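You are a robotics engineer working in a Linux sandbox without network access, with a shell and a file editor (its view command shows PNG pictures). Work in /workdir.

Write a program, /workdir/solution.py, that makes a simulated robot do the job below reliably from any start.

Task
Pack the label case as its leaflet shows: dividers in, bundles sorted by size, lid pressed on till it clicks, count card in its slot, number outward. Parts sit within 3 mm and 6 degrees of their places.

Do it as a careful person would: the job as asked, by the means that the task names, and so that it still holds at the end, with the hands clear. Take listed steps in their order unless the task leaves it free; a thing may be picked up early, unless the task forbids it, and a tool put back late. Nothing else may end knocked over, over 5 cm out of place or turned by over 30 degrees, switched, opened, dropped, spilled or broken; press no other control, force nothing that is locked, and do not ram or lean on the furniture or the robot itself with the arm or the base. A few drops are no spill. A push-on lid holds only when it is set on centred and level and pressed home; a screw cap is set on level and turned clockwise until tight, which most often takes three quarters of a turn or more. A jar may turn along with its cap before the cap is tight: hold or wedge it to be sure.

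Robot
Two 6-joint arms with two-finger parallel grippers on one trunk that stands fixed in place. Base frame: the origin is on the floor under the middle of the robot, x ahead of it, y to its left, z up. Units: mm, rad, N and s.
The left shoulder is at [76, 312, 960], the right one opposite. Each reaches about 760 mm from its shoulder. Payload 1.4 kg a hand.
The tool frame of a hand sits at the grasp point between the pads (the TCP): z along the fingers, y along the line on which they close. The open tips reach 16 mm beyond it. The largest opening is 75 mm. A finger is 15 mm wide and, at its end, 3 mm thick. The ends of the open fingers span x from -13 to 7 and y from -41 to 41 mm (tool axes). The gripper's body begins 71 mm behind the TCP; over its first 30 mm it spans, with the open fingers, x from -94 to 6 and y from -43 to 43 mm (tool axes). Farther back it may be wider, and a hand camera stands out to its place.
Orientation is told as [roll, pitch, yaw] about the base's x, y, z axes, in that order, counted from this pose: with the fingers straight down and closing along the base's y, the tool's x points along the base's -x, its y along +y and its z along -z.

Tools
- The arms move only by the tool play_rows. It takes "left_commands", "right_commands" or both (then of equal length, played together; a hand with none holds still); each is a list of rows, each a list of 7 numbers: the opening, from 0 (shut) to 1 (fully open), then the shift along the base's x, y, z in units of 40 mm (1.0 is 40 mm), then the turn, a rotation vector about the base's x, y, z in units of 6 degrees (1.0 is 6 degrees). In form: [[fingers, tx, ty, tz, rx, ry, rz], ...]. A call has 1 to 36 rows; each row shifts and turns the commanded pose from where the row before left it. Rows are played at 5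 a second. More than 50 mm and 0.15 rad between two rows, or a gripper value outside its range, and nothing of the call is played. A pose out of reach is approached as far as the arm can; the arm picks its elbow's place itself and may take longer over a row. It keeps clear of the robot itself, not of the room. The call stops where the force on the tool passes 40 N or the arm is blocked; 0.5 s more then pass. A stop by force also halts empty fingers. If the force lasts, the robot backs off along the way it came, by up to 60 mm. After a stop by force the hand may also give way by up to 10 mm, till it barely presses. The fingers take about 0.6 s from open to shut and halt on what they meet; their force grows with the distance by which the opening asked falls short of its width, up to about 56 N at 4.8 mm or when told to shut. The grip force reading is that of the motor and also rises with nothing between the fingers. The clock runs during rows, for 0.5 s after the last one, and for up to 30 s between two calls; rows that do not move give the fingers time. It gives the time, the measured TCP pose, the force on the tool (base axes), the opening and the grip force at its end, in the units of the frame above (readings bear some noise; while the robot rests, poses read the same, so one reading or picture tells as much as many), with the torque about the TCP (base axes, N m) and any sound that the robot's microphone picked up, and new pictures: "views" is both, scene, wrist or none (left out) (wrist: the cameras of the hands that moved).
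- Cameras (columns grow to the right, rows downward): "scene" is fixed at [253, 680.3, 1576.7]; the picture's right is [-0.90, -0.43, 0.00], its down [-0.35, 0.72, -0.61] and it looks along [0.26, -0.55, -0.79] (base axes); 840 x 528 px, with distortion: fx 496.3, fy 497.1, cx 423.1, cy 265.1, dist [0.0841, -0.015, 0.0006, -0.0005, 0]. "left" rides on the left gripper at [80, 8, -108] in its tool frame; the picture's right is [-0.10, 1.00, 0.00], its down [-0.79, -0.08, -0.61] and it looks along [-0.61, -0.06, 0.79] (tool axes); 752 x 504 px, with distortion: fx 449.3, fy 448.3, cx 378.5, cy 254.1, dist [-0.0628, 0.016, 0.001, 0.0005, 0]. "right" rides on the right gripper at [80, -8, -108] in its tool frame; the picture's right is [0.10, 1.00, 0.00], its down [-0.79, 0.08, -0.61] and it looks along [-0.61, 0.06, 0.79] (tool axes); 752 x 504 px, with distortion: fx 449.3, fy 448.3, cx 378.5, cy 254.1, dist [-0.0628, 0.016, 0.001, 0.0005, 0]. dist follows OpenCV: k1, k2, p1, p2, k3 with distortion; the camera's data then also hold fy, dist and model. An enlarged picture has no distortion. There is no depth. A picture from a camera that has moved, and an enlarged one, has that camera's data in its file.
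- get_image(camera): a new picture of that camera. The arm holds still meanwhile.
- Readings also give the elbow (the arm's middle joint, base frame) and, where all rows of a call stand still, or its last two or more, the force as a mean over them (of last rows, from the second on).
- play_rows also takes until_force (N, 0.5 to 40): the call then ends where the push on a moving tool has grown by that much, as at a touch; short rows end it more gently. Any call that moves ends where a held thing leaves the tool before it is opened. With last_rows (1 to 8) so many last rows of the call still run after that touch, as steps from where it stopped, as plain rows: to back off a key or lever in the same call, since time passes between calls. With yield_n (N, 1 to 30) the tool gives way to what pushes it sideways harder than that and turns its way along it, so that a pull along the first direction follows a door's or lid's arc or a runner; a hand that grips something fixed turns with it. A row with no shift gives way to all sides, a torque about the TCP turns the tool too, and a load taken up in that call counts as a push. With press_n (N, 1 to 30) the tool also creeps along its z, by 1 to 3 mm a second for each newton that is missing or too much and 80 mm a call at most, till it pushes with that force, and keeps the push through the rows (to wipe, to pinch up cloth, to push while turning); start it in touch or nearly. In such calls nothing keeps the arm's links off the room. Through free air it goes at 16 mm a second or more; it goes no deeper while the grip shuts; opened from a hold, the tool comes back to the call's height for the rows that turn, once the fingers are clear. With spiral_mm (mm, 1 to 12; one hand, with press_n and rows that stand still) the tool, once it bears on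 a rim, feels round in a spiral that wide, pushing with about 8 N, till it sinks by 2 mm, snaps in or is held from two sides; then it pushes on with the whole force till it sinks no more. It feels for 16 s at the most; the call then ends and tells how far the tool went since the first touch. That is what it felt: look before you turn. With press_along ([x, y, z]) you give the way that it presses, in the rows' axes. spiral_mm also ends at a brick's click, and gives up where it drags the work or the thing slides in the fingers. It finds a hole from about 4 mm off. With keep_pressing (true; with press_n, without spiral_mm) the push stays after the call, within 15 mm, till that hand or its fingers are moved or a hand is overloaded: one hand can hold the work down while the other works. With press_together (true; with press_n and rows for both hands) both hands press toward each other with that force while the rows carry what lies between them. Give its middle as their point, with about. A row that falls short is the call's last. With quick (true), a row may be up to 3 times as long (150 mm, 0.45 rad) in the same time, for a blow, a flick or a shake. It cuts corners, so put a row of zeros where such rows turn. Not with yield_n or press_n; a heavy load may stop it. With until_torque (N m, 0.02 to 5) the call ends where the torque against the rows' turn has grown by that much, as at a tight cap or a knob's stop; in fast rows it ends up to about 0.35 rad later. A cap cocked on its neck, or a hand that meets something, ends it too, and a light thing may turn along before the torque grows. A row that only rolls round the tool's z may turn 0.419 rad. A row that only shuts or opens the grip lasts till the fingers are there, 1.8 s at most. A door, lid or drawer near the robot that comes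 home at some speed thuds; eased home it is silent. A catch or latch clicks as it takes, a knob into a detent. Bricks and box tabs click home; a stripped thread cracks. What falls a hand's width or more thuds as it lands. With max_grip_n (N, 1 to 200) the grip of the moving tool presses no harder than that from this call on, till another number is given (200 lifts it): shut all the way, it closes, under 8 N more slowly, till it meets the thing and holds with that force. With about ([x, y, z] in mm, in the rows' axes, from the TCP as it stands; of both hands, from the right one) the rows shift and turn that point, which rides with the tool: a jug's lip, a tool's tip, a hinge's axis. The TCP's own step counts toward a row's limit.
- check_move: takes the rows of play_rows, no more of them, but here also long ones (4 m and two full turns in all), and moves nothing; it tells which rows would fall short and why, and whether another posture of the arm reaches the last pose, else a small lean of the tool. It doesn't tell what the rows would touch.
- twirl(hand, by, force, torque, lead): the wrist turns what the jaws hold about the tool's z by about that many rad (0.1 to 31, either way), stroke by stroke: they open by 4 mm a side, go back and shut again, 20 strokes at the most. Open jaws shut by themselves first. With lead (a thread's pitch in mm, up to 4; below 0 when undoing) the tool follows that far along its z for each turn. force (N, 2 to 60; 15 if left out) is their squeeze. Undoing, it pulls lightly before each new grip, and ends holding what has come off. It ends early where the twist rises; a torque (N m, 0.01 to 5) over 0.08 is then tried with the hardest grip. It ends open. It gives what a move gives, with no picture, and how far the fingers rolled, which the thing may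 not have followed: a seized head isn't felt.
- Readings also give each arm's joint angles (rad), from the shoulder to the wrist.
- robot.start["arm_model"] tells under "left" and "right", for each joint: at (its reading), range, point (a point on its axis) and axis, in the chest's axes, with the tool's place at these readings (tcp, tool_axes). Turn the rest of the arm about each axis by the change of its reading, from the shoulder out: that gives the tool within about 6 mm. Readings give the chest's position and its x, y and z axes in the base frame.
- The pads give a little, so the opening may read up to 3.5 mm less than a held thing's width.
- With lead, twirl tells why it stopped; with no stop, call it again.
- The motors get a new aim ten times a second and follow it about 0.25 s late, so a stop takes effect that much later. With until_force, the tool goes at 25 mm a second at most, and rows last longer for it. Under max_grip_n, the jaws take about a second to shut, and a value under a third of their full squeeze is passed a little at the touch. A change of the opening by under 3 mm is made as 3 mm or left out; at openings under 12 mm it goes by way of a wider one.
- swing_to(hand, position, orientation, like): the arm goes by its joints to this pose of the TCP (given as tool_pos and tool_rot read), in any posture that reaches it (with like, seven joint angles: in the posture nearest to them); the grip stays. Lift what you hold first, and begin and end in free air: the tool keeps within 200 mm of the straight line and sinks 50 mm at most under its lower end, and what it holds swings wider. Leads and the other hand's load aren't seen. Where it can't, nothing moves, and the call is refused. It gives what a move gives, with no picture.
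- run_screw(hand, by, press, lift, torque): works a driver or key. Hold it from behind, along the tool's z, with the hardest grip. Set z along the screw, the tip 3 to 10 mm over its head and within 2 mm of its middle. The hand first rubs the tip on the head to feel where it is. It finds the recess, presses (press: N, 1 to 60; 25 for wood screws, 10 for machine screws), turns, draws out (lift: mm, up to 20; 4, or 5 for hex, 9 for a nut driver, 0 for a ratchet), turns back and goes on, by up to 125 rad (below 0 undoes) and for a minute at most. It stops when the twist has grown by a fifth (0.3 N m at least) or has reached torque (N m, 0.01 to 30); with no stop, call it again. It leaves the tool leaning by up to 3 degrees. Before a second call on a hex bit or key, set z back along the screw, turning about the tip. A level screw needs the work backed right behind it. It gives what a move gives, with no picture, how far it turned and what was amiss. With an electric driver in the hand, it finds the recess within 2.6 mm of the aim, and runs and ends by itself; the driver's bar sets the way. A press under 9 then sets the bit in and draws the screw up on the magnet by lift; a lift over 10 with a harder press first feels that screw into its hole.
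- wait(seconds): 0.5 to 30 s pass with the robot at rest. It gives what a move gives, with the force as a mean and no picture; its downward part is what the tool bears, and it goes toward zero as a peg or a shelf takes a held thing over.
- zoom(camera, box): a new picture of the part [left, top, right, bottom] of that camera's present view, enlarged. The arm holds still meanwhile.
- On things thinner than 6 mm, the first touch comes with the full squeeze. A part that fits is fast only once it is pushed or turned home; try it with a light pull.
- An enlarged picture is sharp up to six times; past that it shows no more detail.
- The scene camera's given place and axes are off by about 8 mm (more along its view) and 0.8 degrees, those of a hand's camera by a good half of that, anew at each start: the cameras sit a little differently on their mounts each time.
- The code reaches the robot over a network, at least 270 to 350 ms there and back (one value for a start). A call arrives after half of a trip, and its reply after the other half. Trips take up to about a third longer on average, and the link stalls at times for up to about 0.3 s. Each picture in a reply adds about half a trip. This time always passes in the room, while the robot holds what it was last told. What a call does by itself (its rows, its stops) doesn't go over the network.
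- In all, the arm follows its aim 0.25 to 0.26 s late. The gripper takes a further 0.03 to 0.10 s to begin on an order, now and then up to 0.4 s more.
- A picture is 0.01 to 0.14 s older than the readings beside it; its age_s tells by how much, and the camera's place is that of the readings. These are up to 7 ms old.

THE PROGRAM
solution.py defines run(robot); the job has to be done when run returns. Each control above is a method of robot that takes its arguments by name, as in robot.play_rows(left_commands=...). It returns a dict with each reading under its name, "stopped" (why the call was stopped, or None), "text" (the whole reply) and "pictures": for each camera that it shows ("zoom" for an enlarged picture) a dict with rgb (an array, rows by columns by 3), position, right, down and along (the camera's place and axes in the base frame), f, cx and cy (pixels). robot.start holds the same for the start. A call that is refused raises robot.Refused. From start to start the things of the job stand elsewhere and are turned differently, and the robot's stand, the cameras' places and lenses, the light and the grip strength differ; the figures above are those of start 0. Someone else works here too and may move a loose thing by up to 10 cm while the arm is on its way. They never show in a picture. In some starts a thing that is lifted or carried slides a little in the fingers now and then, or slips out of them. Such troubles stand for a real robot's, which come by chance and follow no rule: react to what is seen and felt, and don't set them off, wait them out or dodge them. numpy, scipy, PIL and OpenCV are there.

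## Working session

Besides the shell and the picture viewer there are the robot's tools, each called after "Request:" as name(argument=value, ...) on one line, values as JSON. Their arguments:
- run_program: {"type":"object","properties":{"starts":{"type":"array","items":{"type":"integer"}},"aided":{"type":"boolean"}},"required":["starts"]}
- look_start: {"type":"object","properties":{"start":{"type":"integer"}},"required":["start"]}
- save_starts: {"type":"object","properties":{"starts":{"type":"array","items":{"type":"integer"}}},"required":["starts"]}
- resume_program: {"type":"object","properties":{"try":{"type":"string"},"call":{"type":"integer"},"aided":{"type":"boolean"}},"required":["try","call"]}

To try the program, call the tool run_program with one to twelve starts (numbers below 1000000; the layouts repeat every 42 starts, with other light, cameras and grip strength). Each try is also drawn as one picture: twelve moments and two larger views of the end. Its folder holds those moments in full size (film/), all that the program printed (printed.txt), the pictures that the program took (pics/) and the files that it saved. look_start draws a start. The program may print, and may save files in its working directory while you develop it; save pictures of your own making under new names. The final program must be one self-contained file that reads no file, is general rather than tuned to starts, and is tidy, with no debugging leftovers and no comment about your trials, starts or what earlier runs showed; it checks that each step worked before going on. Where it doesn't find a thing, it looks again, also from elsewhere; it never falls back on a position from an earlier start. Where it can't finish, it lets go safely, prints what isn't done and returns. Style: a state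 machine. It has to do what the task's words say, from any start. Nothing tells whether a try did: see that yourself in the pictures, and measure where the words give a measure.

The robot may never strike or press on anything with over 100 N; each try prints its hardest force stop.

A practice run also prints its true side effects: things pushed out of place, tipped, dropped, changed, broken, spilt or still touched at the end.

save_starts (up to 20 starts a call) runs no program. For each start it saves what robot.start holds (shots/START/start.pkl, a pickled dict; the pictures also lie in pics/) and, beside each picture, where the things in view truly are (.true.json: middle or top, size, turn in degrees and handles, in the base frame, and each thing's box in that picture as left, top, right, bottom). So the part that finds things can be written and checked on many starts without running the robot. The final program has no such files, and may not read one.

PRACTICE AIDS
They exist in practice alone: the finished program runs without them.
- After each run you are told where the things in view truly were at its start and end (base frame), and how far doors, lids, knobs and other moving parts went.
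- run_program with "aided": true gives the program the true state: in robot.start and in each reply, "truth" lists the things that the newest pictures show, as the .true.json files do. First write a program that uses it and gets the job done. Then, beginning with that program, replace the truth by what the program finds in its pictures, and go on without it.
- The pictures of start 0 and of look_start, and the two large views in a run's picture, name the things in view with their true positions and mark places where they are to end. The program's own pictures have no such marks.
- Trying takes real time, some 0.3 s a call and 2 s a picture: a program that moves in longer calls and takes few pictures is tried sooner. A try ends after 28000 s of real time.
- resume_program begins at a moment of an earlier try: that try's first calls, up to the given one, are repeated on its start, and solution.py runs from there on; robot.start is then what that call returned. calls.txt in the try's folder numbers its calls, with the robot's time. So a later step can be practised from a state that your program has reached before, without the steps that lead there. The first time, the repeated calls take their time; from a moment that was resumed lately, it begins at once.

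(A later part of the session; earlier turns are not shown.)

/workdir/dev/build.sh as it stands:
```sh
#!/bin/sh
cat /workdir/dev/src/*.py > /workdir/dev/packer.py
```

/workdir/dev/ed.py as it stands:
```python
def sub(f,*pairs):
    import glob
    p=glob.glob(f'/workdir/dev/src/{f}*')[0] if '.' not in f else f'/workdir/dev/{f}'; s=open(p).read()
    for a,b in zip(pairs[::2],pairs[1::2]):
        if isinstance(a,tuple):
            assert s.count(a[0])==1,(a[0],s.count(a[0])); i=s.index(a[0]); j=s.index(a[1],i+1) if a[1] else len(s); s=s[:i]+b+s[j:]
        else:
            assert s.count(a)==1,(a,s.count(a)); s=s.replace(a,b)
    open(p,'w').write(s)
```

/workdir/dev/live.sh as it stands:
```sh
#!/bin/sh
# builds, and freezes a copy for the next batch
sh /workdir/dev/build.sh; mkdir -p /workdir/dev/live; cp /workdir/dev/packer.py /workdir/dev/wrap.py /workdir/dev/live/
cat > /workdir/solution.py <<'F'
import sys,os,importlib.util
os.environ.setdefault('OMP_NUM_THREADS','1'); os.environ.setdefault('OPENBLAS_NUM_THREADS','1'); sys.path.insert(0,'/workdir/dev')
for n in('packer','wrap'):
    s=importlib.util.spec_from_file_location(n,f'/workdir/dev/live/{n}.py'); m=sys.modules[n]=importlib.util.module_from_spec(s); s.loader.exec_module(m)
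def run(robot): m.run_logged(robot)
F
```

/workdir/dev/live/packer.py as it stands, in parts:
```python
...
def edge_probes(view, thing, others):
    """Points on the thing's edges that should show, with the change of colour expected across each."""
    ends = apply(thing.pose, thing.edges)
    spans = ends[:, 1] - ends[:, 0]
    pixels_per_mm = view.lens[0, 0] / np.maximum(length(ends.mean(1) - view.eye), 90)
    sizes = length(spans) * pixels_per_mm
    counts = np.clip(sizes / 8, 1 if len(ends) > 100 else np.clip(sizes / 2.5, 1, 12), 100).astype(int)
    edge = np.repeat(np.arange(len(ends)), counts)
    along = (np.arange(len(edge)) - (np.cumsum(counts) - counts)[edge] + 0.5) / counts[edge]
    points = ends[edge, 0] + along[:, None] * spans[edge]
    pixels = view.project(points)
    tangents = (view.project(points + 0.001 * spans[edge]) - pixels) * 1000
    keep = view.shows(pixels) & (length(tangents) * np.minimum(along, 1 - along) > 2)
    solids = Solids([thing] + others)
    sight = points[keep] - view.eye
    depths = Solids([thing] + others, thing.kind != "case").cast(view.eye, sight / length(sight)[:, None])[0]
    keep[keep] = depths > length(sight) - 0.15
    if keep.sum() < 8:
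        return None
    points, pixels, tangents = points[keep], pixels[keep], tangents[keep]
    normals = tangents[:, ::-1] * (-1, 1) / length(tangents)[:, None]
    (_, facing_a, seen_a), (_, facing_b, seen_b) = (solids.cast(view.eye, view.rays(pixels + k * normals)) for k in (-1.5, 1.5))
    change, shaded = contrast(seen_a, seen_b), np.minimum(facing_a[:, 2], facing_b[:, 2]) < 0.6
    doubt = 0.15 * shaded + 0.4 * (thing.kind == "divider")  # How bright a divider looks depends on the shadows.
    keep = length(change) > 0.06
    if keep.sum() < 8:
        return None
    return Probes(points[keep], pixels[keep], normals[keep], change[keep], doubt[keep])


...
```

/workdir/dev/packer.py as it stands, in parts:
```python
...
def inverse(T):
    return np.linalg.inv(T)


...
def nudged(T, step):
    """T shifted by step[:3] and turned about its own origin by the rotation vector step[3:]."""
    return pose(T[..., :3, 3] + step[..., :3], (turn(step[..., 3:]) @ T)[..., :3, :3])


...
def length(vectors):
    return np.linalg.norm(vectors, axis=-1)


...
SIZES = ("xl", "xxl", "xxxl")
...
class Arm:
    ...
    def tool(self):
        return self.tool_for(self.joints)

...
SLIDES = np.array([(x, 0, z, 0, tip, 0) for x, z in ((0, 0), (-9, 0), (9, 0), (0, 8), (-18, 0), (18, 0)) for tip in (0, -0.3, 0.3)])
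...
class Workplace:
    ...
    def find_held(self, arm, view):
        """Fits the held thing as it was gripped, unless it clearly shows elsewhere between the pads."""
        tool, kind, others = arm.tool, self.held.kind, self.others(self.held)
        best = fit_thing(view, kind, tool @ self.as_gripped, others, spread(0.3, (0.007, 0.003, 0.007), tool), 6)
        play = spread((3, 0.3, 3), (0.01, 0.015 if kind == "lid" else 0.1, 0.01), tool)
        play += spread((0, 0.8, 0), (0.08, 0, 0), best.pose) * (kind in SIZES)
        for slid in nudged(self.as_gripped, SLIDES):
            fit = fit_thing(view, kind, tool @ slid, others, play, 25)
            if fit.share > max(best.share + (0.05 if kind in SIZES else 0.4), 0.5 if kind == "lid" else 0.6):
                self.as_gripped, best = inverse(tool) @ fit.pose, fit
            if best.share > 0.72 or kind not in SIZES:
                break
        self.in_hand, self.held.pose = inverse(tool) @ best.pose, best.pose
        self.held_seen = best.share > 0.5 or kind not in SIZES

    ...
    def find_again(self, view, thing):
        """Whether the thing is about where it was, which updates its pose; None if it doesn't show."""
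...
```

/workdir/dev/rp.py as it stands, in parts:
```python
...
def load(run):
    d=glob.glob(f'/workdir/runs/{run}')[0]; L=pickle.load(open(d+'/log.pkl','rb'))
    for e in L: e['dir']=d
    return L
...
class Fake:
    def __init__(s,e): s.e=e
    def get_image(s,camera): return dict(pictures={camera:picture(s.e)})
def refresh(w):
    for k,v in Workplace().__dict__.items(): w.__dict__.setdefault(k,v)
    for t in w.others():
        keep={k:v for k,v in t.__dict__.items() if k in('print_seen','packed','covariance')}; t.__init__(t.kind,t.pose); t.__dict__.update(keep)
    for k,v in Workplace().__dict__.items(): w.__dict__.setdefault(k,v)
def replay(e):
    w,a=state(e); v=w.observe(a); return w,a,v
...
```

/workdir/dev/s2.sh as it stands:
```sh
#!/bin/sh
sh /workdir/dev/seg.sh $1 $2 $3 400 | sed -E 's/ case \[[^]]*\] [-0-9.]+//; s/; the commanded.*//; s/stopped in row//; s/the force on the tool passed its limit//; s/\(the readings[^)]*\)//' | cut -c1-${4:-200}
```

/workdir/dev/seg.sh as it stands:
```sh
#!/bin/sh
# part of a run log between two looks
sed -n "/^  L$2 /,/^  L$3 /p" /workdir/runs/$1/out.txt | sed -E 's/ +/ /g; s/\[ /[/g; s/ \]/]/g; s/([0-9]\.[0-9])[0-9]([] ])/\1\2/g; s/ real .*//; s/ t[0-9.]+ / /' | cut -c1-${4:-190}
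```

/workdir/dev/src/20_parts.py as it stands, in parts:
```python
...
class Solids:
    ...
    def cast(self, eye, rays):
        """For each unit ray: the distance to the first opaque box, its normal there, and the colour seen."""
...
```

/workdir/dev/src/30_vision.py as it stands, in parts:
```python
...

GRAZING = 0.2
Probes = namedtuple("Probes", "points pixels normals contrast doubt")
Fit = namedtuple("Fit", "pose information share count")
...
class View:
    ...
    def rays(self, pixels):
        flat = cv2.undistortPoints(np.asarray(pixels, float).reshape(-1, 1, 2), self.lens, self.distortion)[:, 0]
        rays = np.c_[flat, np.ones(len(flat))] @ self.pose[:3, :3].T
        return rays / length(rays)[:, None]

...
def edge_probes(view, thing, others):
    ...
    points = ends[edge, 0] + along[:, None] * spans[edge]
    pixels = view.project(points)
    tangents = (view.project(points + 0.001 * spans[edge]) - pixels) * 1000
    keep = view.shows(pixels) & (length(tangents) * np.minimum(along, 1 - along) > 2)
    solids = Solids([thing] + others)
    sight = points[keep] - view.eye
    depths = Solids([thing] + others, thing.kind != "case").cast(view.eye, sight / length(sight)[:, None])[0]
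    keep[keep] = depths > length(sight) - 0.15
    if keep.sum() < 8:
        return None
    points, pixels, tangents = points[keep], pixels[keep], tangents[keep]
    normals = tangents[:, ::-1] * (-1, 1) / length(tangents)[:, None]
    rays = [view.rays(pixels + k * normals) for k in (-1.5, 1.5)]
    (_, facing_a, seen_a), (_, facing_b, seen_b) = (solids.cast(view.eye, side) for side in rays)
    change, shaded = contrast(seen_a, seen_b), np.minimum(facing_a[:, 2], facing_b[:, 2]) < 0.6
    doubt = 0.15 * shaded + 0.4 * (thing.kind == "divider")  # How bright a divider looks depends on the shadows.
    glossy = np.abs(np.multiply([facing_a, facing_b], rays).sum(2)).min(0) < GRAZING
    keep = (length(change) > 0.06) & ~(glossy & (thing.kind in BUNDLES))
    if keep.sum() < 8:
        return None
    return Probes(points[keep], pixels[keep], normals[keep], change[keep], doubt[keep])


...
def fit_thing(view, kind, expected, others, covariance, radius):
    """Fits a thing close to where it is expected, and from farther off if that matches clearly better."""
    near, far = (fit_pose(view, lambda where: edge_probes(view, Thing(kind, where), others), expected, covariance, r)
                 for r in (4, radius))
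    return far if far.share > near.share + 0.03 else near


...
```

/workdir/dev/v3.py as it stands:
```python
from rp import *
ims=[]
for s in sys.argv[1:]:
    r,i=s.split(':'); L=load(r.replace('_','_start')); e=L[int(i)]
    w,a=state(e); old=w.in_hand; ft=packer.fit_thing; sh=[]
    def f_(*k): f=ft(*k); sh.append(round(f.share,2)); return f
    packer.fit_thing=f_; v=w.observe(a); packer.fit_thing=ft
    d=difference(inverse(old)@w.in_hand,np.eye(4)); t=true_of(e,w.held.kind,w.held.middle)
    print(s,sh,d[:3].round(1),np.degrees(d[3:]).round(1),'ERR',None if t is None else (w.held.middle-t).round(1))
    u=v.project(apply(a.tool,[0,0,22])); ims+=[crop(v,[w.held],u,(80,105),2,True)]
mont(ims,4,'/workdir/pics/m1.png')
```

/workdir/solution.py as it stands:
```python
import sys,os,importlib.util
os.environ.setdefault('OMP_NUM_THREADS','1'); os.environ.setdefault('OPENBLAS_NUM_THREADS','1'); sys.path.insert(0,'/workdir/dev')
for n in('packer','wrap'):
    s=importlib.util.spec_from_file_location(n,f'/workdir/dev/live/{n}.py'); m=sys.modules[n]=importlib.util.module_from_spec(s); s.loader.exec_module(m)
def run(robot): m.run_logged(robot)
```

```bash
cd /workdir/dev && python - <<'E'
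from ed import sub
sub('30','''    rays = [view.rays(pixels + k * normals) for k in (-1.5, 1.5)]
    (_, facing_a, seen_a), (_, facing_b, seen_b) = (solids.cast(view.eye, side) for side in rays)
''','''    (_, facing_a, seen_a), (_, facing_b, seen_b) = (solids.cast(view.eye, view.rays(pixels + k * normals)) for k in (-1.5, 1.5))
''',('    glossy = np.abs(np.multiply','    if keep.sum() < 8:\n        return None\n    return Probes'),'''    keep = length(change) > 0.06
''','GRAZING = 0.2\n','')
sub('50',('        for slid in nudged(self.as_gripped, SLIDES):','        self.in_hand, self.held.pose = '),'''        for slid in nudged(self.as_gripped, SLIDES if kind in SIZES and best.share < 0.62 else SLIDES[:1]):
            fit = fit_thing(view, kind, tool @ slid, others, play, 25)
            margin = min(0.02 + length((fit.pose - best.pose)[:3, 3]) / 20, 0.3) if kind in SIZES else 0.4
            if fit.share > max(best.share + margin, 0.5 if kind == "lid" else 0.6):
                self.as_gripped, best = inverse(tool) @ fit.pose, fit
                break
''')
sub('rp.py','''    def get_image(s''','''    def wait(s,seconds): raise NotImplementedError
    def get_image(s''','def refresh(w):','Arm.settle=lambda s:None\ndef refresh(w):')
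E
sh build.sh; python v3.py 032_341:45 032_341:49 032_341:66 032_341:75 | cut -c1-150; python - <<'E'
import os; os.chdir('/workdir/dev')
from rp import *
L=load('032_start365')
for i in(105,106,109,111,113,116):
    w,a,v=replay(L[i]); ts=[t for t in w.things if t.kind=='xxxl' and not t.packed]
    print(i,[w.find_again(v,t) for t in ts],a.tool[:3,3].round())
E
sh s2.sh 032_start366 24 48 190 | grep -E '^ L|retry|PLAN' | sed -E 's/#[0-9]+ tool \[[^]]*\]//' | cut -c1-150
```

```text
032_341:45 [0.45, 0.72] [-0.8  0.   1.3] [-0.1 -0.3 -0.1] ERR [ 6.7 -2.2 -0.5]
032_341:49 [0.72, 0.76] [-0.5  0.  -0.3] [-0.3 -0.1 -0. ] ERR [ 5.6 -2.1 -0.2]
032_341:66 [0.69, 0.71] [-0.  0. -0.] [-0. -0. -0.] ERR [ 6.3 -2.6  0.1]
032_341:75 [0.69, 0.73] [ 0.  0. -0.] [-0.  0. -0.] ERR [ 6.1 -2.6  0.4]
105 [True] [-269.  171.   60.]
106 [] [-287.  178.  172.]
109 [True] [-269.  171.   62.]
111 [True] [-270.  169.   61.]
113 [True] [-257.  168.   70.]
116 [True] [-255.  170.   60.]
 L24  lag -0.5 b0.75/555 c0.82/257
 L25  lag -0.3 b0.54/367 c0.99/464 h0.70/69 h0.92/71 off [-4.6 0.3 31.1] [-0.2 0.3 -0.6] slide [1.5 -0.2 2.4] -0.0 ERR [-2.2 -0.5 2.2]
 L26  lag 1.1 b0.55/372 c0.99/503 h0.64/70 h0.85/72 off [-1.1 0.3 18.8] [-0.3 -0.0 -0.1] slide [1.4 -0.0 2.4] -0.0 ERR [-2.7 0.5 1.9]
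 L27  lag 4.6 b0.55/390 c0.98/521 h0.77/70 h0.79/70 off [-0.6 -0.2 10.5] [0.7 -0.1 -0.2] slide [2.0 0.2 2.6] -0.0 ERR [-3. -0.1 1.6]
== retry #120
 L28  lag -0.9 b0.55/358 c0.98/482 h0.81/70 h0.85/72 off [-2.3 -0.9 29.1] [0.5 0.2 0.1] slide [2.1 0.2 2.6] -0.0 ERR [-2.4 0.2 1.2]
 L29  lag 1.8 b0.55/365 c0.99/497 h0.79/70 h0.86/71 off [1.2 -0.4 20.1] [0.3 0.0 0.3] slide [2.1 0.2 2.6] -0.0 ERR [-2.9 -0.3 1.1]
 L30  lag -1.6 b0.54/375 c0.99/495 h0.81/69 h0.82/72 off [0.4 0.9 14.1] [0.2 0.1 0.0] slide [2.0 0.2 2.6] -0.0 ERR [-2.7 0.1 1.1]
 L31  lag 0.5 b0.55/368 c0.98/486 h0.81/70 h0.89/72 off [2.8 -0.2 18.0] [-0. -0.4 0.0] slide [2.1 0.2 2.6] -0.0 ERR [-3.4 -0.1 1.1]
 L32  lag -1.3 b0.55/374 c0.99/512 h0.77/69 h0.86/72 off [0.7 1.3 15.3] [0.2 0.0 0.0] slide [1.3 0.3 2.4] -0.0 ERR [-2.4 0.5 1.4]
 L33  lag -1.1 b0.57/374 c0.98/511 h0.83/69 h0.90/71 off [0.9 1.4 15.5] [0.2 0.0 0.1] slide [1.1 0.3 2.3] 0.0 ERR [-2.3 0.6 1.6]
 L34  lag 5.4 b0.56/362 c0.97/507 h0.81/69 h0.84/70 off [2.7 -0.0 10.7] [0.0 -0.7 -0.0] slide [2.0 0.4 2.6] -0.0 ERR [-3.1 0.1 0.7]
== retry #139
 L35  lag 0.8 b0.52/359 c0.99/437 h0.87/70 h0.88/72 off [-0. 0.6 32.0] [0.2 0.0 -0.1] slide [2.0 0.4 2.6] -0.0 ERR [-2.7 -0.3 1.]
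 L36  lag -0.2 b0.54/374 c0.99/512 h0.87/69 h0.88/72 off [-1.8 1.8 16.6] [0.2 0.2 -0.1] slide [2.0 0.4 2.6] -0.0 ERR [-2.7 -0.1 1.7]
 L37  lag -0.1 b0.55/374 c0.99/512 h0.80/69 h0.86/72 off [-1.3 1.8 17.1] [0.1 0.3 -0.0] slide [1.3 0.4 2.4] -0.0 ERR [-2.2 -0.1 1.2]
 L38  lag 0.7 b0.58/374 c0.99/511 h0.75/69 h0.78/72 off [-1.8 0.3 17.0] [-0.0 -0.0 -0.0] slide [2.0 0.4 2.6] -0.0 ERR [-2.8 0.5 1.1]
 L39  lag 4.6 b0.56/390 c0.98/513 h0.74/65 h0.78/64 off [-0.4 -0.9 10.2] [0.5 -0.4 0.0] slide [1.5 0.6 2.5] -0.0 ERR [-3. 0. 1.3]
== retry #154
 L40  lag 0.9 b0.52/354 c0.98/476 h0.83/69 h0.92/71 off [-1.6 -2.5 31.5] [0.1 0.1 -0.1] slide [2.0 0.6 2.6] -0.0 ERR [-2.9 0.5 1.6]
 L41  lag -0.8 b0.54/379 c0.99/513 h0.79/68 h0.88/72 off [-1.2 2.1 15.7] [-0.0 0.2 0.1] slide [1.8 0.6 2.6] -0.0 ERR [-2.6 0.1 0.7]
 L42  lag -0.7 b0.53/379 c0.99/514 h0.81/68 h0.85/72 off [-1.1 2.1 15.8] [-0.0 0.2 0.1] slide [1.8 0.6 2.6] -0.0 ERR [-2.6 0.2 0.9]
 L43  lag 0.9 b0.56/372 c0.99/504 h0.77/70 h0.82/72 off [0.0 1.4 17.7] [-0.2 -0.0 0.0] slide [2.0 0.5 2.6] -0.0 ERR [-3.4 0.5 0.7]
 L44  lag 4.9 b0.55/372 c0.98/510 h0.79/61 h0.82/61 off [1.3 0.9 10.4] [-0.4 -0.2 0.1] slide [1.8 0.5 2.6] -0.0 ERR [-2.8 -0.1 1.5]
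== retry #169
 L45  lag -1.5 b0.53/360 c0.98/454 h0.81/68 h0.90/72 off [-0.5 1.6 29.5] [0.2 0.3 -0.2] slide [1.8 0.6 2.6] -0.0 ERR [-2.7 0.6 1.6]
 L46  lag 1.9 b0.56/370 c0.98/502 h0.73/70 h0.79/70 off [0.0 -0.4 19.8] [-0.1 0.1 -0.3] slide [1.9 0.5 2.6] -0.0 ERR [-3.2 0.5 0.9]
 L47  lag 0.2 b0.56/370 c0.98/525 h0.69/68 h0.78/72 off [-1.2 -0.8 17.2] [-0.0 0.3 -0.3] slide [1.7 0.6 2.5] -0.0 ERR [-2.5 0.1 1.3]
 L48  lag 0.3 b0.57/369 c0.99/524 h0.71/70 h0.76/72 off [-1.3 -1.4 17.4] [-0.0 0.2 -0.4] slide [2.0 0.5 2.6] -0.0 ERR [-3.6 0.5 1.4]
```

```bash
cd /workdir/dev && sh live.sh
```

```text
(no output)
```

Request:
run_program(starts=[383,390,400,402,407,408,410,412,415,417,418,423], aided=true)

```text
start 383: the program ran to its end; ended at 828 s after 513 calls; force stops 0; side effects: none; picture: runs/033_start383/film.png
truly, at the start (base frame, mm): divider middle [700.0, 345.0, 753.0], turned 0.0 degrees; divider middle [645.0, 345.0, 753.0], turned 0.0 degrees; xxl label bundle middle [446.0, 384.0, 752.0], turned -52.0 degrees; xxxl label bundle middle [442.0, 262.0, 752.0], turned 94.0 degrees; xl label bundle middle [458.0, 205.0, 752.0], turned -85.0 degrees; xxxl label bundle middle [444.0, 142.0, 752.0], turned -177.0 degrees; xxxl label bundle middle [452.0, -5.0, 752.0], turned -83.0 degrees; xxl label bundle middle [428.0, -92.0, 752.0], turned 102.0 degrees; xl label bundle middle [480.0, -206.0, 752.0], turned -122.0 degrees; xxxl label bundle middle [510.0, -119.0, 752.0], turned 120.0 degrees; xxl label bundle middle [643.0, -141.0, 752.0], turned 92.0 degrees; count card middle [590.0, 345.0, 760.0], turned -90.0 degrees; case lid middle [550.0, 100.0, 764.0], turned -90.0 degrees; small square tray middle [520.0, -390.0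, 741.0], turned -90.0 degrees; spare label bundle middle [485.0, -278.0, 742.0], turned -84.0 degrees; thread reel middle [565.0, -280.0, 757.0], turned 90.0 degrees
truly, at the end (base frame, mm): divider middle [671.0, 181.0, 757.0], turned -89.0 degrees; divider middle [672.0, 85.0, 757.0], turned -89.0 degrees; xxl label bundle middle [671.0, 134.0, 756.0], turned -89.0 degrees; xxxl label bundle middle [673.0, 66.0, 756.0], turned 91.0 degrees; xl label bundle middle [670.0, 201.0, 756.0], turned -89.0 degrees; xxxl label bundle middle [673.0, 10.0, 756.0], turned -89.0 degrees; xxxl label bundle middle [672.0, 38.0, 756.0], turned -89.0 degrees; xxl label bundle middle [671.0, 162.0, 756.0], turned 91.0 degrees; xl label bundle middle [670.0, 230.0, 756.0], turned -89.0 degrees; xxxl label bundle middle [674.0, -19.0, 756.0], turned 91.0 degrees; xxl label bundle middle [671.0, 106.0, 756.0], turned 91.0 degrees; count card middle [623.0, -12.0, 764.0], turned -89.0 degrees; case lid middle [672.0, 105.0, 773.0], turned -89.0 degrees; small square tray middle [520.0, -390.0, 741.0], turned -90.0 degrees; spare label bundle middle [485.0, -278.0, 742.0], turned -84.0 degrees; thread reel middle [565.0, -280.0, 757.0], turned 90.0 degrees
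The case is packed. [1, 2, 1, 1, 1, 1, 2, 1, 1, 1, 1, 1, 1]

start 390: the program ran to its end; ended at 1027 s after 596 calls; force stops 0; side effects: none; picture: runs/033_start390/film.png
truly, at the start (base frame, mm): divider middle [700.0, 295.0, 753.0], turned 0.0 degrees; divider middle [645.0, 295.0, 753.0], turned 0.0 degrees; xxl label bundle middle [438.0, 330.0, 752.0], turned -44.0 degrees; xxxl label bundle middle [482.0, 222.0, 752.0], turned -77.0 degrees; xl label bundle middle [422.0, 157.0, 752.0], turned 127.0 degrees; xxxl label bundle middle [452.0, 85.0, 752.0], turned -95.0 degrees; xxxl label bundle middle [414.0, -54.0, 751.0], turned -68.0 degrees; xxl label bundle middle [395.0, -106.0, 744.0], turned -26.0 degrees; xl label bundle middle [434.0, -182.0, 752.0], turned -118.0 degrees; xxxl label bundle middle [536.0, -208.0, 752.0], turned 2.0 degrees; xxl label bundle middle [626.0, -183.0, 752.0], turned 146.0 degrees; count card middle [590.0, 295.0, 760.0], turned -90.0 degrees; case lid middle [558.0, 97.0, 764.0], turned 92.0 degrees; l label bundle middle [458.0, 15.0, 752.0], turned -94.0 degrees; spare label bundle middle [485.0, -328.0, 742.0], turned -84.0 degrees; small square tray middle [520.0, -440.0, 741.0], turned -90.0 degrees
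truly, at the end (base frame, mm): divider middle [672.0, 126.0, 757.0], turned -91.0 degrees; divider middle [671.0, 29.0, 757.0], turned -90.0 degrees; xxl label bundle middle [671.0, 106.0, 756.0], turned -90.0 degrees; xxxl label bundle middle [671.0, 10.0, 756.0], turned -90.0 degrees; xl label bundle middle [672.0, 145.0, 756.0], turned 89.0 degrees; xxxl label bundle middle [670.0, -19.0, 756.0], turned -90.0 degrees; xxxl label bundle middle [669.0, -76.0, 756.0], turned -91.0 degrees; xxl label bundle middle [672.0, 49.0, 756.0], turned -91.0 degrees; xl label bundle middle [672.0, 174.0, 756.0], turned -91.0 degrees; xxxl label bundle middle [670.0, -47.0, 756.0], turned 90.0 degrees; xxl label bundle middle [670.0, 78.0, 756.0], turned 90.0 degrees; count card middle [619.0, -67.0, 764.0], turned -90.0 degrees; case lid middle [671.0, 49.0, 773.0], turned 89.0 degrees; small square tray middle [520.0, -440.0, 741.0], turned -90.0 degrees; spare label bundle middle [485.0, -328.0, 742.0], turned -84.0 degrees; thread reel middle [565.0, -330.0, 757.0], turned 90.0 degrees
The case is packed. [1, 2, 1, 1, 1, 3, 3, 1, 1, 1, 1, 1, 1]

start 400: the program ran to its end; ended at 580 s after 355 calls; force stops 0; side effects: none; picture: runs/033_start400/film.png
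truly, at the start (base frame, mm): divider middle [500.0, 295.0, 753.0], turned 0.0 degrees; divider middle [445.0, 295.0, 753.0], turned 0.0 degrees; xxl label bundle middle [305.0, 358.0, 752.0], turned 37.0 degrees; xxxl label bundle middle [252.0, 225.0, 752.0], turned -83.0 degrees; xl label bundle middle [236.0, 167.0, 752.0], turned 119.0 degrees; xxxl label bundle middle [233.0, 85.0, 752.0], turned -153.0 degrees; xxxl label bundle middle [286.0, -52.0, 752.0], turned 176.0 degrees; xxl label bundle middle [227.0, -132.0, 752.0], turned 125.0 degrees; xl label bundle middle [283.0, -243.0, 752.0], turned -38.0 degrees; xxxl label bundle middle [355.0, -162.0, 752.0], turned 123.0 degrees; xxl label bundle middle [446.0, -224.0, 752.0], turned 52.0 degrees; count card middle [390.0, 295.0, 760.0], turned -90.0 degrees; case lid middle [350.0, 50.0, 764.0], turned -90.0 degrees; l label bundle middle [258.0, 15.0, 752.0], turned -94.0 degrees; green work board middle [385.0, 50.0, 740.0], turned -90.0 degrees; label case middle [463.0, 50.0, 748.0], turned -90.0 degrees
truly, at the end (base frame, mm): divider middle [477.0, 127.0, 757.0], turned -90.0 degrees; divider middle [477.0, 30.0, 757.0], turned -90.0 degrees; xxl label bundle middle [477.0, 107.0, 756.0], turned 90.0 degrees; xxxl label bundle middle [476.0, -75.0, 756.0], turned -90.0 degrees; xl label bundle middle [476.0, 146.0, 756.0], turned 90.0 degrees; xxxl label bundle middle [477.0, -46.0, 756.0], turned 90.0 degrees; xxxl label bundle middle [477.0, -18.0, 756.0], turned 90.0 degrees; xxl label bundle middle [477.0, 79.0, 756.0], turned 90.0 degrees; xl label bundle middle [478.0, 175.0, 756.0], turned 90.0 degrees; xxxl label bundle middle [477.0, 10.0, 756.0], turned 90.0 degrees; xxl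 label bundle middle [478.0, 50.0, 756.0], turned 90.0 degrees; count card middle [427.0, -66.0, 764.0], turned -90.0 degrees; case lid middle [477.0, 50.0, 773.0], turned -90.0 degrees; small square tray middle [320.0, -440.0, 741.0], turned -90.0 degrees; thread reel middle [365.0, -330.0, 757.0], turned 90.0 degrees; spare label bundle middle [285.0, -328.0, 742.0], turned -84.0 degrees
The case is packed. [1, 1, 1, 1, 1, 1, 1, 1, 1, 1, 1, 1, 1]

start 402: the program ran to its end; ended at 778 s after 449 calls; force stops 0; side effects: none; picture: runs/033_start402/film.png
truly, at the start (base frame, mm): divider middle [500.0, 245.0, 753.0], turned 0.0 degrees; divider middle [445.0, 245.0, 753.0], turned 0.0 degrees; xxl label bundle middle [250.0, 278.0, 752.0], turned 94.0 degrees; xxxl label bundle middle [222.0, 127.0, 752.0], turned 24.0 degrees; xl label bundle middle [288.0, 97.0, 752.0], turned 168.0 degrees; xxxl label bundle middle [213.0, 25.0, 750.0], turned 94.0 degrees; xxxl label bundle middle [252.0, -105.0, 752.0], turned -83.0 degrees; xxl label bundle middle [291.0, -195.0, 752.0], turned 6.0 degrees; xl label bundle middle [202.0, -260.0, 746.0], turned -11.0 degrees; xxxl label bundle middle [385.0, -251.0, 752.0], turned -65.0 degrees; xxl label bundle middle [462.0, -281.0, 752.0], turned -64.0 degrees; count card middle [390.0, 245.0, 760.0], turned -90.0 degrees; case lid middle [350.0, 0.0, 764.0], turned -90.0 degrees; l label bundle middle [258.0, -35.0, 752.0], turned -94.0 degrees; green work board middle [385.0, 0.0, 740.0], turned -90.0 degrees; label case middle [463.0, 0.0, 748.0], turned -90.0 degrees
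truly, at the end (base frame, mm): divider middle [477.0, 76.0, 757.0], turned -90.0 degrees; divider middle [477.0, -20.0, 757.0], turned 90.0 degrees; xxl label bundle middle [476.0, -1.0, 756.0], turned 90.0 degrees; xxxl label bundle middle [477.0, -96.0, 756.0], turned -90.0 degrees; xl label bundle middle [477.0, 96.0, 756.0], turned -90.0 degrees; xxxl label bundle middle [477.0, -125.0, 756.0], turned 90.0 degrees; xxxl label bundle middle [477.0, -68.0, 756.0], turned -90.0 degrees; xxl label bundle middle [478.0, 58.0, 756.0], turned 90.0 degrees; xl label bundle middle [478.0, 124.0, 756.0], turned 90.0 degrees; xxxl label bundle middle [477.0, -39.0, 756.0], turned -90.0 degrees; xxl label bundle middle [476.0, 28.0, 756.0], turned -90.0 degrees; count card middle [426.0, -116.0, 764.0], turned -90.0 degrees; case lid middle [477.0, 0.0, 773.0], turned -90.0 degrees; small square tray middle [320.0, -490.0, 741.0], turned -90.0 degrees; spare label bundle middle [285.0, -378.0, 742.0], turned -84.0 degrees; thread reel middle [365.0, -380.0, 757.0], turned 90.0 degrees
The case is packed. [1, 1, 1, 2, 1, 1, 2, 1, 1, 2, 2, 1, 1]

start 407: the program ran to its end; ended at 762 s after 441 calls; force stops 0; side effects: none; picture: runs/033_start407/film.png
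truly, at the start (base frame, mm): divider middle [500.0, 245.0, 753.0], turned 0.0 degrees; divider middle [445.0, 245.0, 753.0], turned 0.0 degrees; xxl label bundle middle [293.0, 257.0, 752.0], turned 123.0 degrees; xxxl label bundle middle [211.0, 172.0, 750.0], turned -99.0 degrees; xl label bundle middle [258.0, 105.0, 752.0], turned -85.0 degrees; xxxl label bundle middle [278.0, 35.0, 752.0], turned 160.0 degrees; xxxl label bundle middle [252.0, -105.0, 752.0], turned -83.0 degrees; xxl label bundle middle [225.0, -156.0, 752.0], turned 81.0 degrees; xl label bundle middle [228.0, -297.0, 752.0], turned 78.0 degrees; xxxl label bundle middle [335.0, -212.0, 752.0], turned -101.0 degrees; xxl label bundle middle [479.0, -251.0, 752.0], turned 131.0 degrees; count card middle [390.0, 245.0, 760.0], turned -90.0 degrees; case lid middle [350.0, 0.0, 764.0], turned -90.0 degrees; green work board middle [385.0, 0.0, 740.0], turned -90.0 degrees; l label bundle middle [258.0, -35.0, 752.0], turned -94.0 degrees; label case middle [463.0, 0.0, 748.0], turned -90.0 degrees
truly, at the end (base frame, mm): divider middle [477.0, 77.0, 757.0], turned -90.0 degrees; divider middle [477.0, -20.0, 757.0], turned -90.0 degrees; xxl label bundle middle [477.0, 57.0, 756.0], turned 90.0 degrees; xxxl label bundle middle [478.0, -125.0, 756.0], turned -90.0 degrees; xl label bundle middle [477.0, 97.0, 756.0], turned -90.0 degrees; xxxl label bundle middle [477.0, -39.0, 756.0], turned 89.0 degrees; xxxl label bundle middle [476.0, -96.0, 756.0], turned -90.0 degrees; xxl label bundle middle [477.0, 0.0, 756.0], turned -90.0 degrees; xl label bundle middle [477.0, 125.0, 756.0], turned 90.0 degrees; xxxl label bundle middle [478.0, -68.0, 756.0], turned -90.0 degrees; xxl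 label bundle middle [476.0, 29.0, 756.0], turned 90.0 degrees; count card middle [426.0, -116.0, 764.0], turned -90.0 degrees; case lid middle [477.0, 0.0, 773.0], turned -90.0 degrees; small square tray middle [320.0, -490.0, 741.0], turned -90.0 degrees; thread reel middle [365.0, -380.0, 757.0], turned 90.0 degrees; spare label bundle middle [285.0, -378.0, 742.0], turned -84.0 degrees
The case is packed. [1, 1, 1, 2, 1, 1, 2, 1, 1, 1, 2, 1, 1]

start 408: the program ran to its end; ended at 848 s after 497 calls; force stops 0; side effects: none; picture: runs/033_start408/film.png
truly, at the start (base frame, mm): divider middle [650.0, 145.0, 753.0], turned 0.0 degrees; divider middle [595.0, 145.0, 753.0], turned 0.0 degrees; xxl label bundle middle [473.0, 155.0, 752.0], turned -31.0 degrees; xxxl label bundle middle [377.0, 73.0, 752.0], turned 143.0 degrees; xl label bundle middle [408.0, 5.0, 752.0], turned -85.0 degrees; xxxl label bundle middle [359.0, -51.0, 749.0], turned 118.0 degrees; xxxl label bundle middle [413.0, -212.0, 752.0], turned -53.0 degrees; xxl label bundle middle [455.0, -288.0, 752.0], turned 162.0 degrees; xl label bundle middle [451.0, -397.0, 752.0], turned 178.0 degrees; xxxl label bundle middle [528.0, -305.0, 752.0], turned 92.0 degrees; xxl label bundle middle [626.0, -364.0, 752.0], turned 156.0 degrees; count card middle [540.0, 145.0, 760.0], turned -90.0 degrees; case lid middle [500.0, -100.0, 764.0], turned -90.0 degrees; l label bundle middle [408.0, -135.0, 752.0], turned -94.0 degrees; green work board middle [535.0, -100.0, 740.0], turned -90.0 degrees; spare label bundle middle [435.0, -478.0, 742.0], turned -84.0 degrees
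truly, at the end (base frame, mm): divider middle [621.0, -22.0, 757.0], turned 90.0 degrees; divider middle [621.0, -119.0, 757.0], turned 90.0 degrees; xxl label bundle middle [620.0, -42.0, 756.0], turned -90.0 degrees; xxxl label bundle middle [621.0, -167.0, 756.0], turned 90.0 degrees; xl label bundle middle [621.0, -2.0, 756.0], turned -90.0 degrees; xxxl label bundle middle [621.0, -223.0, 756.0], turned 90.0 degrees; xxxl label bundle middle [621.0, -195.0, 756.0], turned -90.0 degrees; xxl label bundle middle [621.0, -70.0, 756.0], turned 90.0 degrees; xl label bundle middle [620.0, 26.0, 756.0], turned -90.0 degrees; xxxl label bundle middle [621.0, -138.0, 756.0], turned 91.0 degrees; xxl label bundle middle [621.0, -98.0, 756.0], turned 91.0 degrees; count card middle [571.0, -215.0, 764.0], turned -90.0 degrees; case lid middle [621.0, -98.0, 773.0], turned -90.0 degrees; spare label bundle middle [435.0, -478.0, 742.0], turned -84.0 degrees; small square tray middle [470.0, -590.0, 741.0], turned -90.0 degrees; thread reel middle [515.0, -480.0, 757.0], turned 90.0 degrees
The case is packed. [2, 1, 1, 1, 1, 1, 1, 1, 1, 1, 1, 1, 1]

start 410: the program ran to its end; ended at 777 s after 447 calls; force stops 0; side effects: none; picture: runs/033_start410/film.png
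truly, at the start (base frame, mm): divider middle [650.0, 145.0, 753.0], turned 0.0 degrees; divider middle [595.0, 145.0, 753.0], turned 0.0 degrees; xxl label bundle middle [362.0, 173.0, 750.0], turned 121.0 degrees; xxxl label bundle middle [383.0, 100.0, 752.0], turned 156.0 degrees; xl label bundle middle [388.0, 4.0, 752.0], turned -159.0 degrees; xxxl label bundle middle [394.0, -83.0, 752.0], turned -126.0 degrees; xxxl label bundle middle [388.0, -201.0, 752.0], turned -73.0 degrees; xxl label bundle middle [408.0, -275.0, 752.0], turned -99.0 degrees; xl label bundle middle [426.0, -411.0, 752.0], turned -78.0 degrees; xxxl label bundle middle [478.0, -301.0, 752.0], turned -144.0 degrees; xxl label bundle middle [591.0, -341.0, 752.0], turned 127.0 degrees; count card middle [540.0, 145.0, 760.0], turned -90.0 degrees; case lid middle [488.0, -58.0, 764.0], turned -90.0 degrees; l label bundle middle [408.0, -135.0, 752.0], turned -94.0 degrees; green work board middle [535.0, -100.0, 740.0], turned -90.0 degrees; square mast middle [647.0, 560.0, 840.0], turned -90.0 degrees
truly, at the end (base frame, mm): divider middle [623.0, -22.0, 757.0], turned 90.0 degrees; divider middle [624.0, -119.0, 757.0], turned 90.0 degrees; xxl label bundle middle [624.0, -43.0, 756.0], turned 90.0 degrees; xxxl label bundle middle [623.0, -139.0, 756.0], turned 91.0 degrees; xl label bundle middle [624.0, -3.0, 756.0], turned -90.0 degrees; xxxl label bundle middle [624.0, -224.0, 756.0], turned -90.0 degrees; xxxl label bundle middle [624.0, -196.0, 756.0], turned -90.0 degrees; xxl label bundle middle [624.0, -100.0, 756.0], turned -90.0 degrees; xl label bundle middle [622.0, 25.0, 756.0], turned -90.0 degrees; xxxl label bundle middle [624.0, -167.0, 756.0], turned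 -90.0 degrees; xxl label bundle middle [624.0, -72.0, 756.0], turned 90.0 degrees; count card middle [572.0, -215.0, 764.0], turned -90.0 degrees; case lid middle [624.0, -99.0, 773.0], turned -90.0 degrees; spare label bundle middle [435.0, -478.0, 742.0], turned -84.0 degrees; small square tray middle [470.0, -590.0, 741.0], turned -90.0 degrees; thread reel middle [515.0, -480.0, 757.0], turned 90.0 degrees
The case is packed. [2, 1, 1, 1, 1, 1, 1, 1, 1, 1, 1, 1, 1]

start 412: the program ran to its end; ended at 793 s after 470 calls; force stops 0; side effects: none; picture: runs/033_start412/film.png
truly, at the start (base frame, mm): divider middle [650.0, 345.0, 753.0], turned 0.0 degrees; divider middle [595.0, 345.0, 753.0], turned 0.0 degrees; xxl label bundle middle [410.0, 413.0, 752.0], turned -140.0 degrees; xxxl label bundle middle [402.0, 275.0, 752.0], turned -83.0 degrees; xl label bundle middle [371.0, 196.0, 752.0], turned -65.0 degrees; xxxl label bundle middle [423.0, 135.0, 752.0], turned 29.0 degrees; xxxl label bundle middle [394.0, 9.0, 752.0], turned 19.0 degrees; xxl label bundle middle [404.0, -64.0, 752.0], turned 39.0 degrees; xl label bundle middle [358.0, -162.0, 749.0], turned -73.0 degrees; xxxl label bundle middle [478.0, -103.0, 752.0], turned -18.0 degrees; xxl label bundle middle [614.0, -186.0, 752.0], turned 48.0 degrees; count card middle [540.0, 345.0, 760.0], turned -90.0 degrees; case lid middle [500.0, 100.0, 764.0], turned -90.0 degrees; l label bundle middle [408.0, 65.0, 752.0], turned -94.0 degrees; spare label bundle middle [435.0, -278.0, 742.0], turned -84.0 degrees; thread reel middle [515.0, -280.0, 757.0], turned 90.0 degrees
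truly, at the end (base frame, mm): divider middle [630.0, 177.0, 757.0], turned -90.0 degrees; divider middle [629.0, 81.0, 757.0], turned -90.0 degrees; xxl label bundle middle [629.0, 130.0, 756.0], turned -90.0 degrees; xxxl label bundle middle [630.0, 61.0, 756.0], turned -90.0 degrees; xl label bundle middle [631.0, 197.0, 756.0], turned -90.0 degrees; xxxl label bundle middle [629.0, 33.0, 756.0], turned 90.0 degrees; xxxl label bundle middle [630.0, 5.0, 756.0], turned 90.0 degrees; xxl label bundle middle [631.0, 158.0, 756.0], turned 90.0 degrees; xl label bundle middle [630.0, 225.0, 756.0], turned -90.0 degrees; xxxl label bundle middle [631.0, -24.0, 756.0], turned -90.0 degrees; xxl label bundle middle [631.0, 102.0, 756.0], turned 90.0 degrees; count card middle [581.0, -16.0, 764.0], turned -90.0 degrees; case lid middle [630.0, 101.0, 773.0], turned -90.0 degrees; small square tray middle [470.0, -390.0, 741.0], turned -90.0 degrees; spare label bundle middle [435.0, -278.0, 742.0], turned -84.0 degrees; thread reel middle [515.0, -280.0, 757.0], turned 90.0 degrees
The case is packed. [1, 1, 1, 1, 1, 2, 2, 1, 1, 1, 1, 2, 1]

start 415: the program ran to its end; ended at 798 s after 473 calls; force stops 0; side effects: none; picture: runs/033_start415/film.png
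truly, at the start (base frame, mm): divider middle [650.0, 245.0, 753.0], turned 0.0 degrees; divider middle [595.0, 245.0, 753.0], turned 0.0 degrees; xxl label bundle middle [484.0, 263.0, 752.0], turned 152.0 degrees; xxxl label bundle middle [359.0, 161.0, 749.0], turned 43.0 degrees; xl label bundle middle [386.0, 87.0, 752.0], turned -116.0 degrees; xxxl label bundle middle [402.0, 35.0, 752.0], turned -95.0 degrees; xxxl label bundle middle [377.0, -111.0, 752.0], turned -174.0 degrees; xxl label bundle middle [435.0, -194.0, 752.0], turned -63.0 degrees; xl label bundle middle [404.0, -293.0, 752.0], turned -102.0 degrees; xxxl label bundle middle [511.0, -256.0, 752.0], turned 109.0 degrees; xxl label bundle middle [634.0, -299.0, 752.0], turned 84.0 degrees; count card middle [540.0, 245.0, 760.0], turned -90.0 degrees; case lid middle [500.0, 0.0, 764.0], turned -90.0 degrees; l label bundle middle [408.0, -35.0, 752.0], turned -94.0 degrees; spare label bundle middle [435.0, -378.0, 742.0], turned -84.0 degrees; green work board middle [535.0, 0.0, 740.0], turned -90.0 degrees
truly, at the end (base frame, mm): divider middle [625.0, 77.0, 757.0], turned -90.0 degrees; divider middle [624.0, -19.0, 757.0], turned -90.0 degrees; xxl label bundle middle [624.0, 58.0, 756.0], turned 90.0 degrees; xxxl label bundle middle [624.0, -38.0, 756.0], turned -90.0 degrees; xl label bundle middle [625.0, 98.0, 756.0], turned -90.0 degrees; xxxl label bundle middle [624.0, -96.0, 756.0], turned -89.0 degrees; xxxl label bundle middle [624.0, -67.0, 756.0], turned 90.0 degrees; xxl label bundle middle [625.0, 2.0, 756.0], turned -90.0 degrees; xl label bundle middle [624.0, 126.0, 756.0], turned -90.0 degrees; xxxl label bundle middle [624.0, -125.0, 756.0], turned 90.0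 degrees; xxl label bundle middle [624.0, 30.0, 756.0], turned 90.0 degrees; count card middle [575.0, -116.0, 764.0], turned -90.0 degrees; case lid middle [625.0, 1.0, 773.0], turned -90.0 degrees; small square tray middle [470.0, -490.0, 741.0], turned -90.0 degrees; spare label bundle middle [435.0, -378.0, 742.0], turned -84.0 degrees; thread reel middle [515.0, -380.0, 757.0], turned 90.0 degrees
The case is packed. [1, 2, 1, 2, 1, 1, 1, 1, 1, 1, 1, 1, 1]

start 417: the program ran to its end; ended at 757 s after 440 calls; force stops 0; side effects: none; picture: runs/033_start417/film.png
truly, at the start (base frame, mm): divider middle [650.0, 295.0, 753.0], turned 0.0 degrees; divider middle [595.0, 295.0, 753.0], turned 0.0 degrees; xxl label bundle middle [455.0, 326.0, 752.0], turned -25.0 degrees; xxxl label bundle middle [443.0, 260.0, 752.0], turned -48.0 degrees; xl label bundle middle [374.0, 164.0, 752.0], turned -108.0 degrees; xxxl label bundle middle [375.0, 93.0, 752.0], turned -38.0 degrees; xxxl label bundle middle [399.0, -68.0, 752.0], turned 98.0 degrees; xxl label bundle middle [408.0, -125.0, 752.0], turned -99.0 degrees; xl label bundle middle [422.0, -266.0, 752.0], turned 39.0 degrees; xxxl label bundle middle [483.0, -176.0, 752.0], turned -81.0 degrees; xxl label bundle middle [576.0, -241.0, 752.0], turned -2.0 degrees; count card middle [540.0, 295.0, 760.0], turned -90.0 degrees; case lid middle [500.0, 50.0, 764.0], turned -90.0 degrees; spare label bundle middle [435.0, -328.0, 742.0], turned -84.0 degrees; l label bundle middle [408.0, 15.0, 752.0], turned -94.0 degrees; small square tray middle [470.0, -440.0, 741.0], turned -90.0 degrees
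truly, at the end (base frame, mm): divider middle [627.0, 126.0, 757.0], turned -90.0 degrees; divider middle [625.0, 30.0, 757.0], turned -90.0 degrees; xxl label bundle middle [625.0, 107.0, 756.0], turned -90.0 degrees; xxxl label bundle middle [624.0, -74.0, 756.0], turned -90.0 degrees; xl label bundle middle [626.0, 146.0, 756.0], turned -91.0 degrees; xxxl label bundle middle [625.0, -46.0, 756.0], turned -90.0 degrees; xxxl label bundle middle [625.0, -17.0, 756.0], turned 90.0 degrees; xxl label bundle middle [625.0, 79.0, 756.0], turned -90.0 degrees; xl label bundle middle [627.0, 174.0, 756.0], turned 89.0 degrees; xxxl label bundle middle [626.0, 11.0, 756.0], turned -90.0 degrees; xxl label bundle middle [626.0, 50.0, 756.0], turned 89.0 degrees; count card middle [576.0, -66.0, 764.0], turned -90.0 degrees; case lid middle [626.0, 50.0, 773.0], turned -90.0 degrees; small square tray middle [470.0, -440.0, 741.0], turned -90.0 degrees; spare label bundle middle [435.0, -328.0, 742.0], turned -84.0 degrees; thread reel middle [515.0, -330.0, 757.0], turned 90.0 degrees
The case is packed. [1, 1, 1, 1, 1, 1, 2, 1, 1, 1, 1, 1, 1]

start 418: the program ran to its end; ended at 798 s after 467 calls; force stops 0; side effects: none; picture: runs/033_start418/film.png
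truly, at the start (base frame, mm): divider middle [650.0, 295.0, 753.0], turned 0.0 degrees; divider middle [595.0, 295.0, 753.0], turned 0.0 degrees; xxl label bundle middle [415.0, 362.0, 752.0], turned 107.0 degrees; xxxl label bundle middle [471.0, 273.0, 752.0], turned 43.0 degrees; xl label bundle middle [383.0, 209.0, 752.0], turned 41.0 degrees; xxxl label bundle middle [375.0, 90.0, 752.0], turned -84.0 degrees; xxxl label bundle middle [362.0, -93.0, 750.0], turned -75.0 degrees; xxl label bundle middle [422.0, -130.0, 752.0], turned -179.0 degrees; xl label bundle middle [449.0, -198.0, 752.0], turned -150.0 degrees; xxxl label bundle middle [518.0, -157.0, 752.0], turned 44.0 degrees; xxl label bundle middle [601.0, -212.0, 752.0], turned -88.0 degrees; count card middle [540.0, 295.0, 760.0], turned -90.0 degrees; case lid middle [500.0, 50.0, 764.0], turned -90.0 degrees; l label bundle middle [408.0, 15.0, 752.0], turned -94.0 degrees; green work board middle [535.0, 50.0, 740.0], turned -90.0 degrees; spare label bundle middle [435.0, -328.0, 742.0], turned -84.0 degrees
truly, at the end (base frame, mm): divider middle [626.0, 128.0, 757.0], turned 90.0 degrees; divider middle [625.0, 32.0, 757.0], turned -90.0 degrees; xxl label bundle middle [626.0, 109.0, 756.0], turned 90.0 degrees; xxxl label bundle middle [626.0, 13.0, 756.0], turned 90.0 degrees; xl label bundle middle [626.0, 148.0, 756.0], turned 90.0 degrees; xxxl label bundle middle [626.0, -16.0, 756.0], turned -90.0 degrees; xxxl label bundle middle [625.0, -73.0, 756.0], turned -90.0 degrees; xxl label bundle middle [625.0, 80.0, 756.0], turned -90.0 degrees; xl label bundle middle [627.0, 176.0, 756.0], turned -90.0 degrees; xxxl label bundle middle [626.0, -44.0, 756.0], turned 90.0 degrees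; xxl label bundle middle [627.0, 52.0, 756.0], turned 90.0 degrees; count card middle [575.0, -65.0, 764.0], turned -90.0 degrees; case lid middle [626.0, 52.0, 773.0], turned -90.0 degrees; small square tray middle [470.0, -440.0, 741.0], turned -90.0 degrees; spare label bundle middle [435.0, -328.0, 742.0], turned -84.0 degrees; thread reel middle [515.0, -330.0, 757.0], turned 90.0 degrees
The case is packed. [1, 3, 1, 1, 1, 1, 2, 1, 1, 1, 1, 1, 1]

start 423: the program ran to its end; ended at 767 s after 466 calls; force stops 0; side effects: none; picture: runs/033_start423/film.png
truly, at the start (base frame, mm): divider middle [650.0, 295.0, 753.0], turned 0.0 degrees; divider middle [595.0, 295.0, 753.0], turned 0.0 degrees; xxl label bundle middle [440.0, 295.0, 752.0], turned -92.0 degrees; xxxl label bundle middle [402.0, 225.0, 752.0], turned -83.0 degrees; xl label bundle middle [408.0, 155.0, 752.0], turned -85.0 degrees; xxxl label bundle middle [415.0, 101.0, 752.0], turned -70.0 degrees; xxxl label bundle middle [393.0, -95.0, 752.0], turned 158.0 degrees; xxl label bundle middle [431.0, -166.0, 752.0], turned -92.0 degrees; xl label bundle middle [371.0, -239.0, 752.0], turned -19.0 degrees; xxxl label bundle middle [513.0, -202.0, 752.0], turned 83.0 degrees; xxl label bundle middle [588.0, -185.0, 752.0], turned 35.0 degrees; count card middle [540.0, 295.0, 760.0], turned -90.0 degrees; case lid middle [500.0, 50.0, 764.0], turned -90.0 degrees; small square tray middle [470.0, -440.0, 741.0], turned -90.0 degrees; spare label bundle middle [435.0, -328.0, 742.0], turned -84.0 degrees; l label bundle middle [408.0, 15.0, 752.0], turned -94.0 degrees
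truly, at the end (base frame, mm): divider middle [617.0, 132.0, 757.0], turned -89.0 degrees; divider middle [618.0, 35.0, 757.0], turned -89.0 degrees; xxl label bundle middle [617.0, 112.0, 756.0], turned -89.0 degrees; xxxl label bundle middle [618.0, 16.0, 756.0], turned -89.0 degrees; xl label bundle middle [616.0, 151.0, 756.0], turned -89.0 degrees; xxxl label bundle middle [619.0, -13.0, 756.0], turned -89.0 degrees; xxxl label bundle middle [620.0, -41.0, 756.0], turned 91.0 degrees; xxl label bundle middle [617.0, 84.0, 756.0], turned -89.0 degrees; xl label bundle middle [617.0, 180.0, 756.0], turned 91.0 degrees; xxxl label bundle middle [620.0, -70.0, 756.0], turned 91.0 degrees; xxl label bundle middle [617.0, 55.0, 756.0], turned 91.0 degrees; count card middle [570.0, -63.0, 764.0], turned -89.0 degrees; case lid middle [618.0, 55.0, 773.0], turned -89.0 degrees; small square tray middle [470.0, -440.0, 741.0], turned -90.0 degrees; spare label bundle middle [435.0, -328.0, 742.0], turned -84.0 degrees; thread reel middle [515.0, -330.0, 757.0], turned 90.0 degrees
The case is packed. [1, 1, 1, 1, 1, 1, 3, 1, 1, 1, 1, 1, 1]
```

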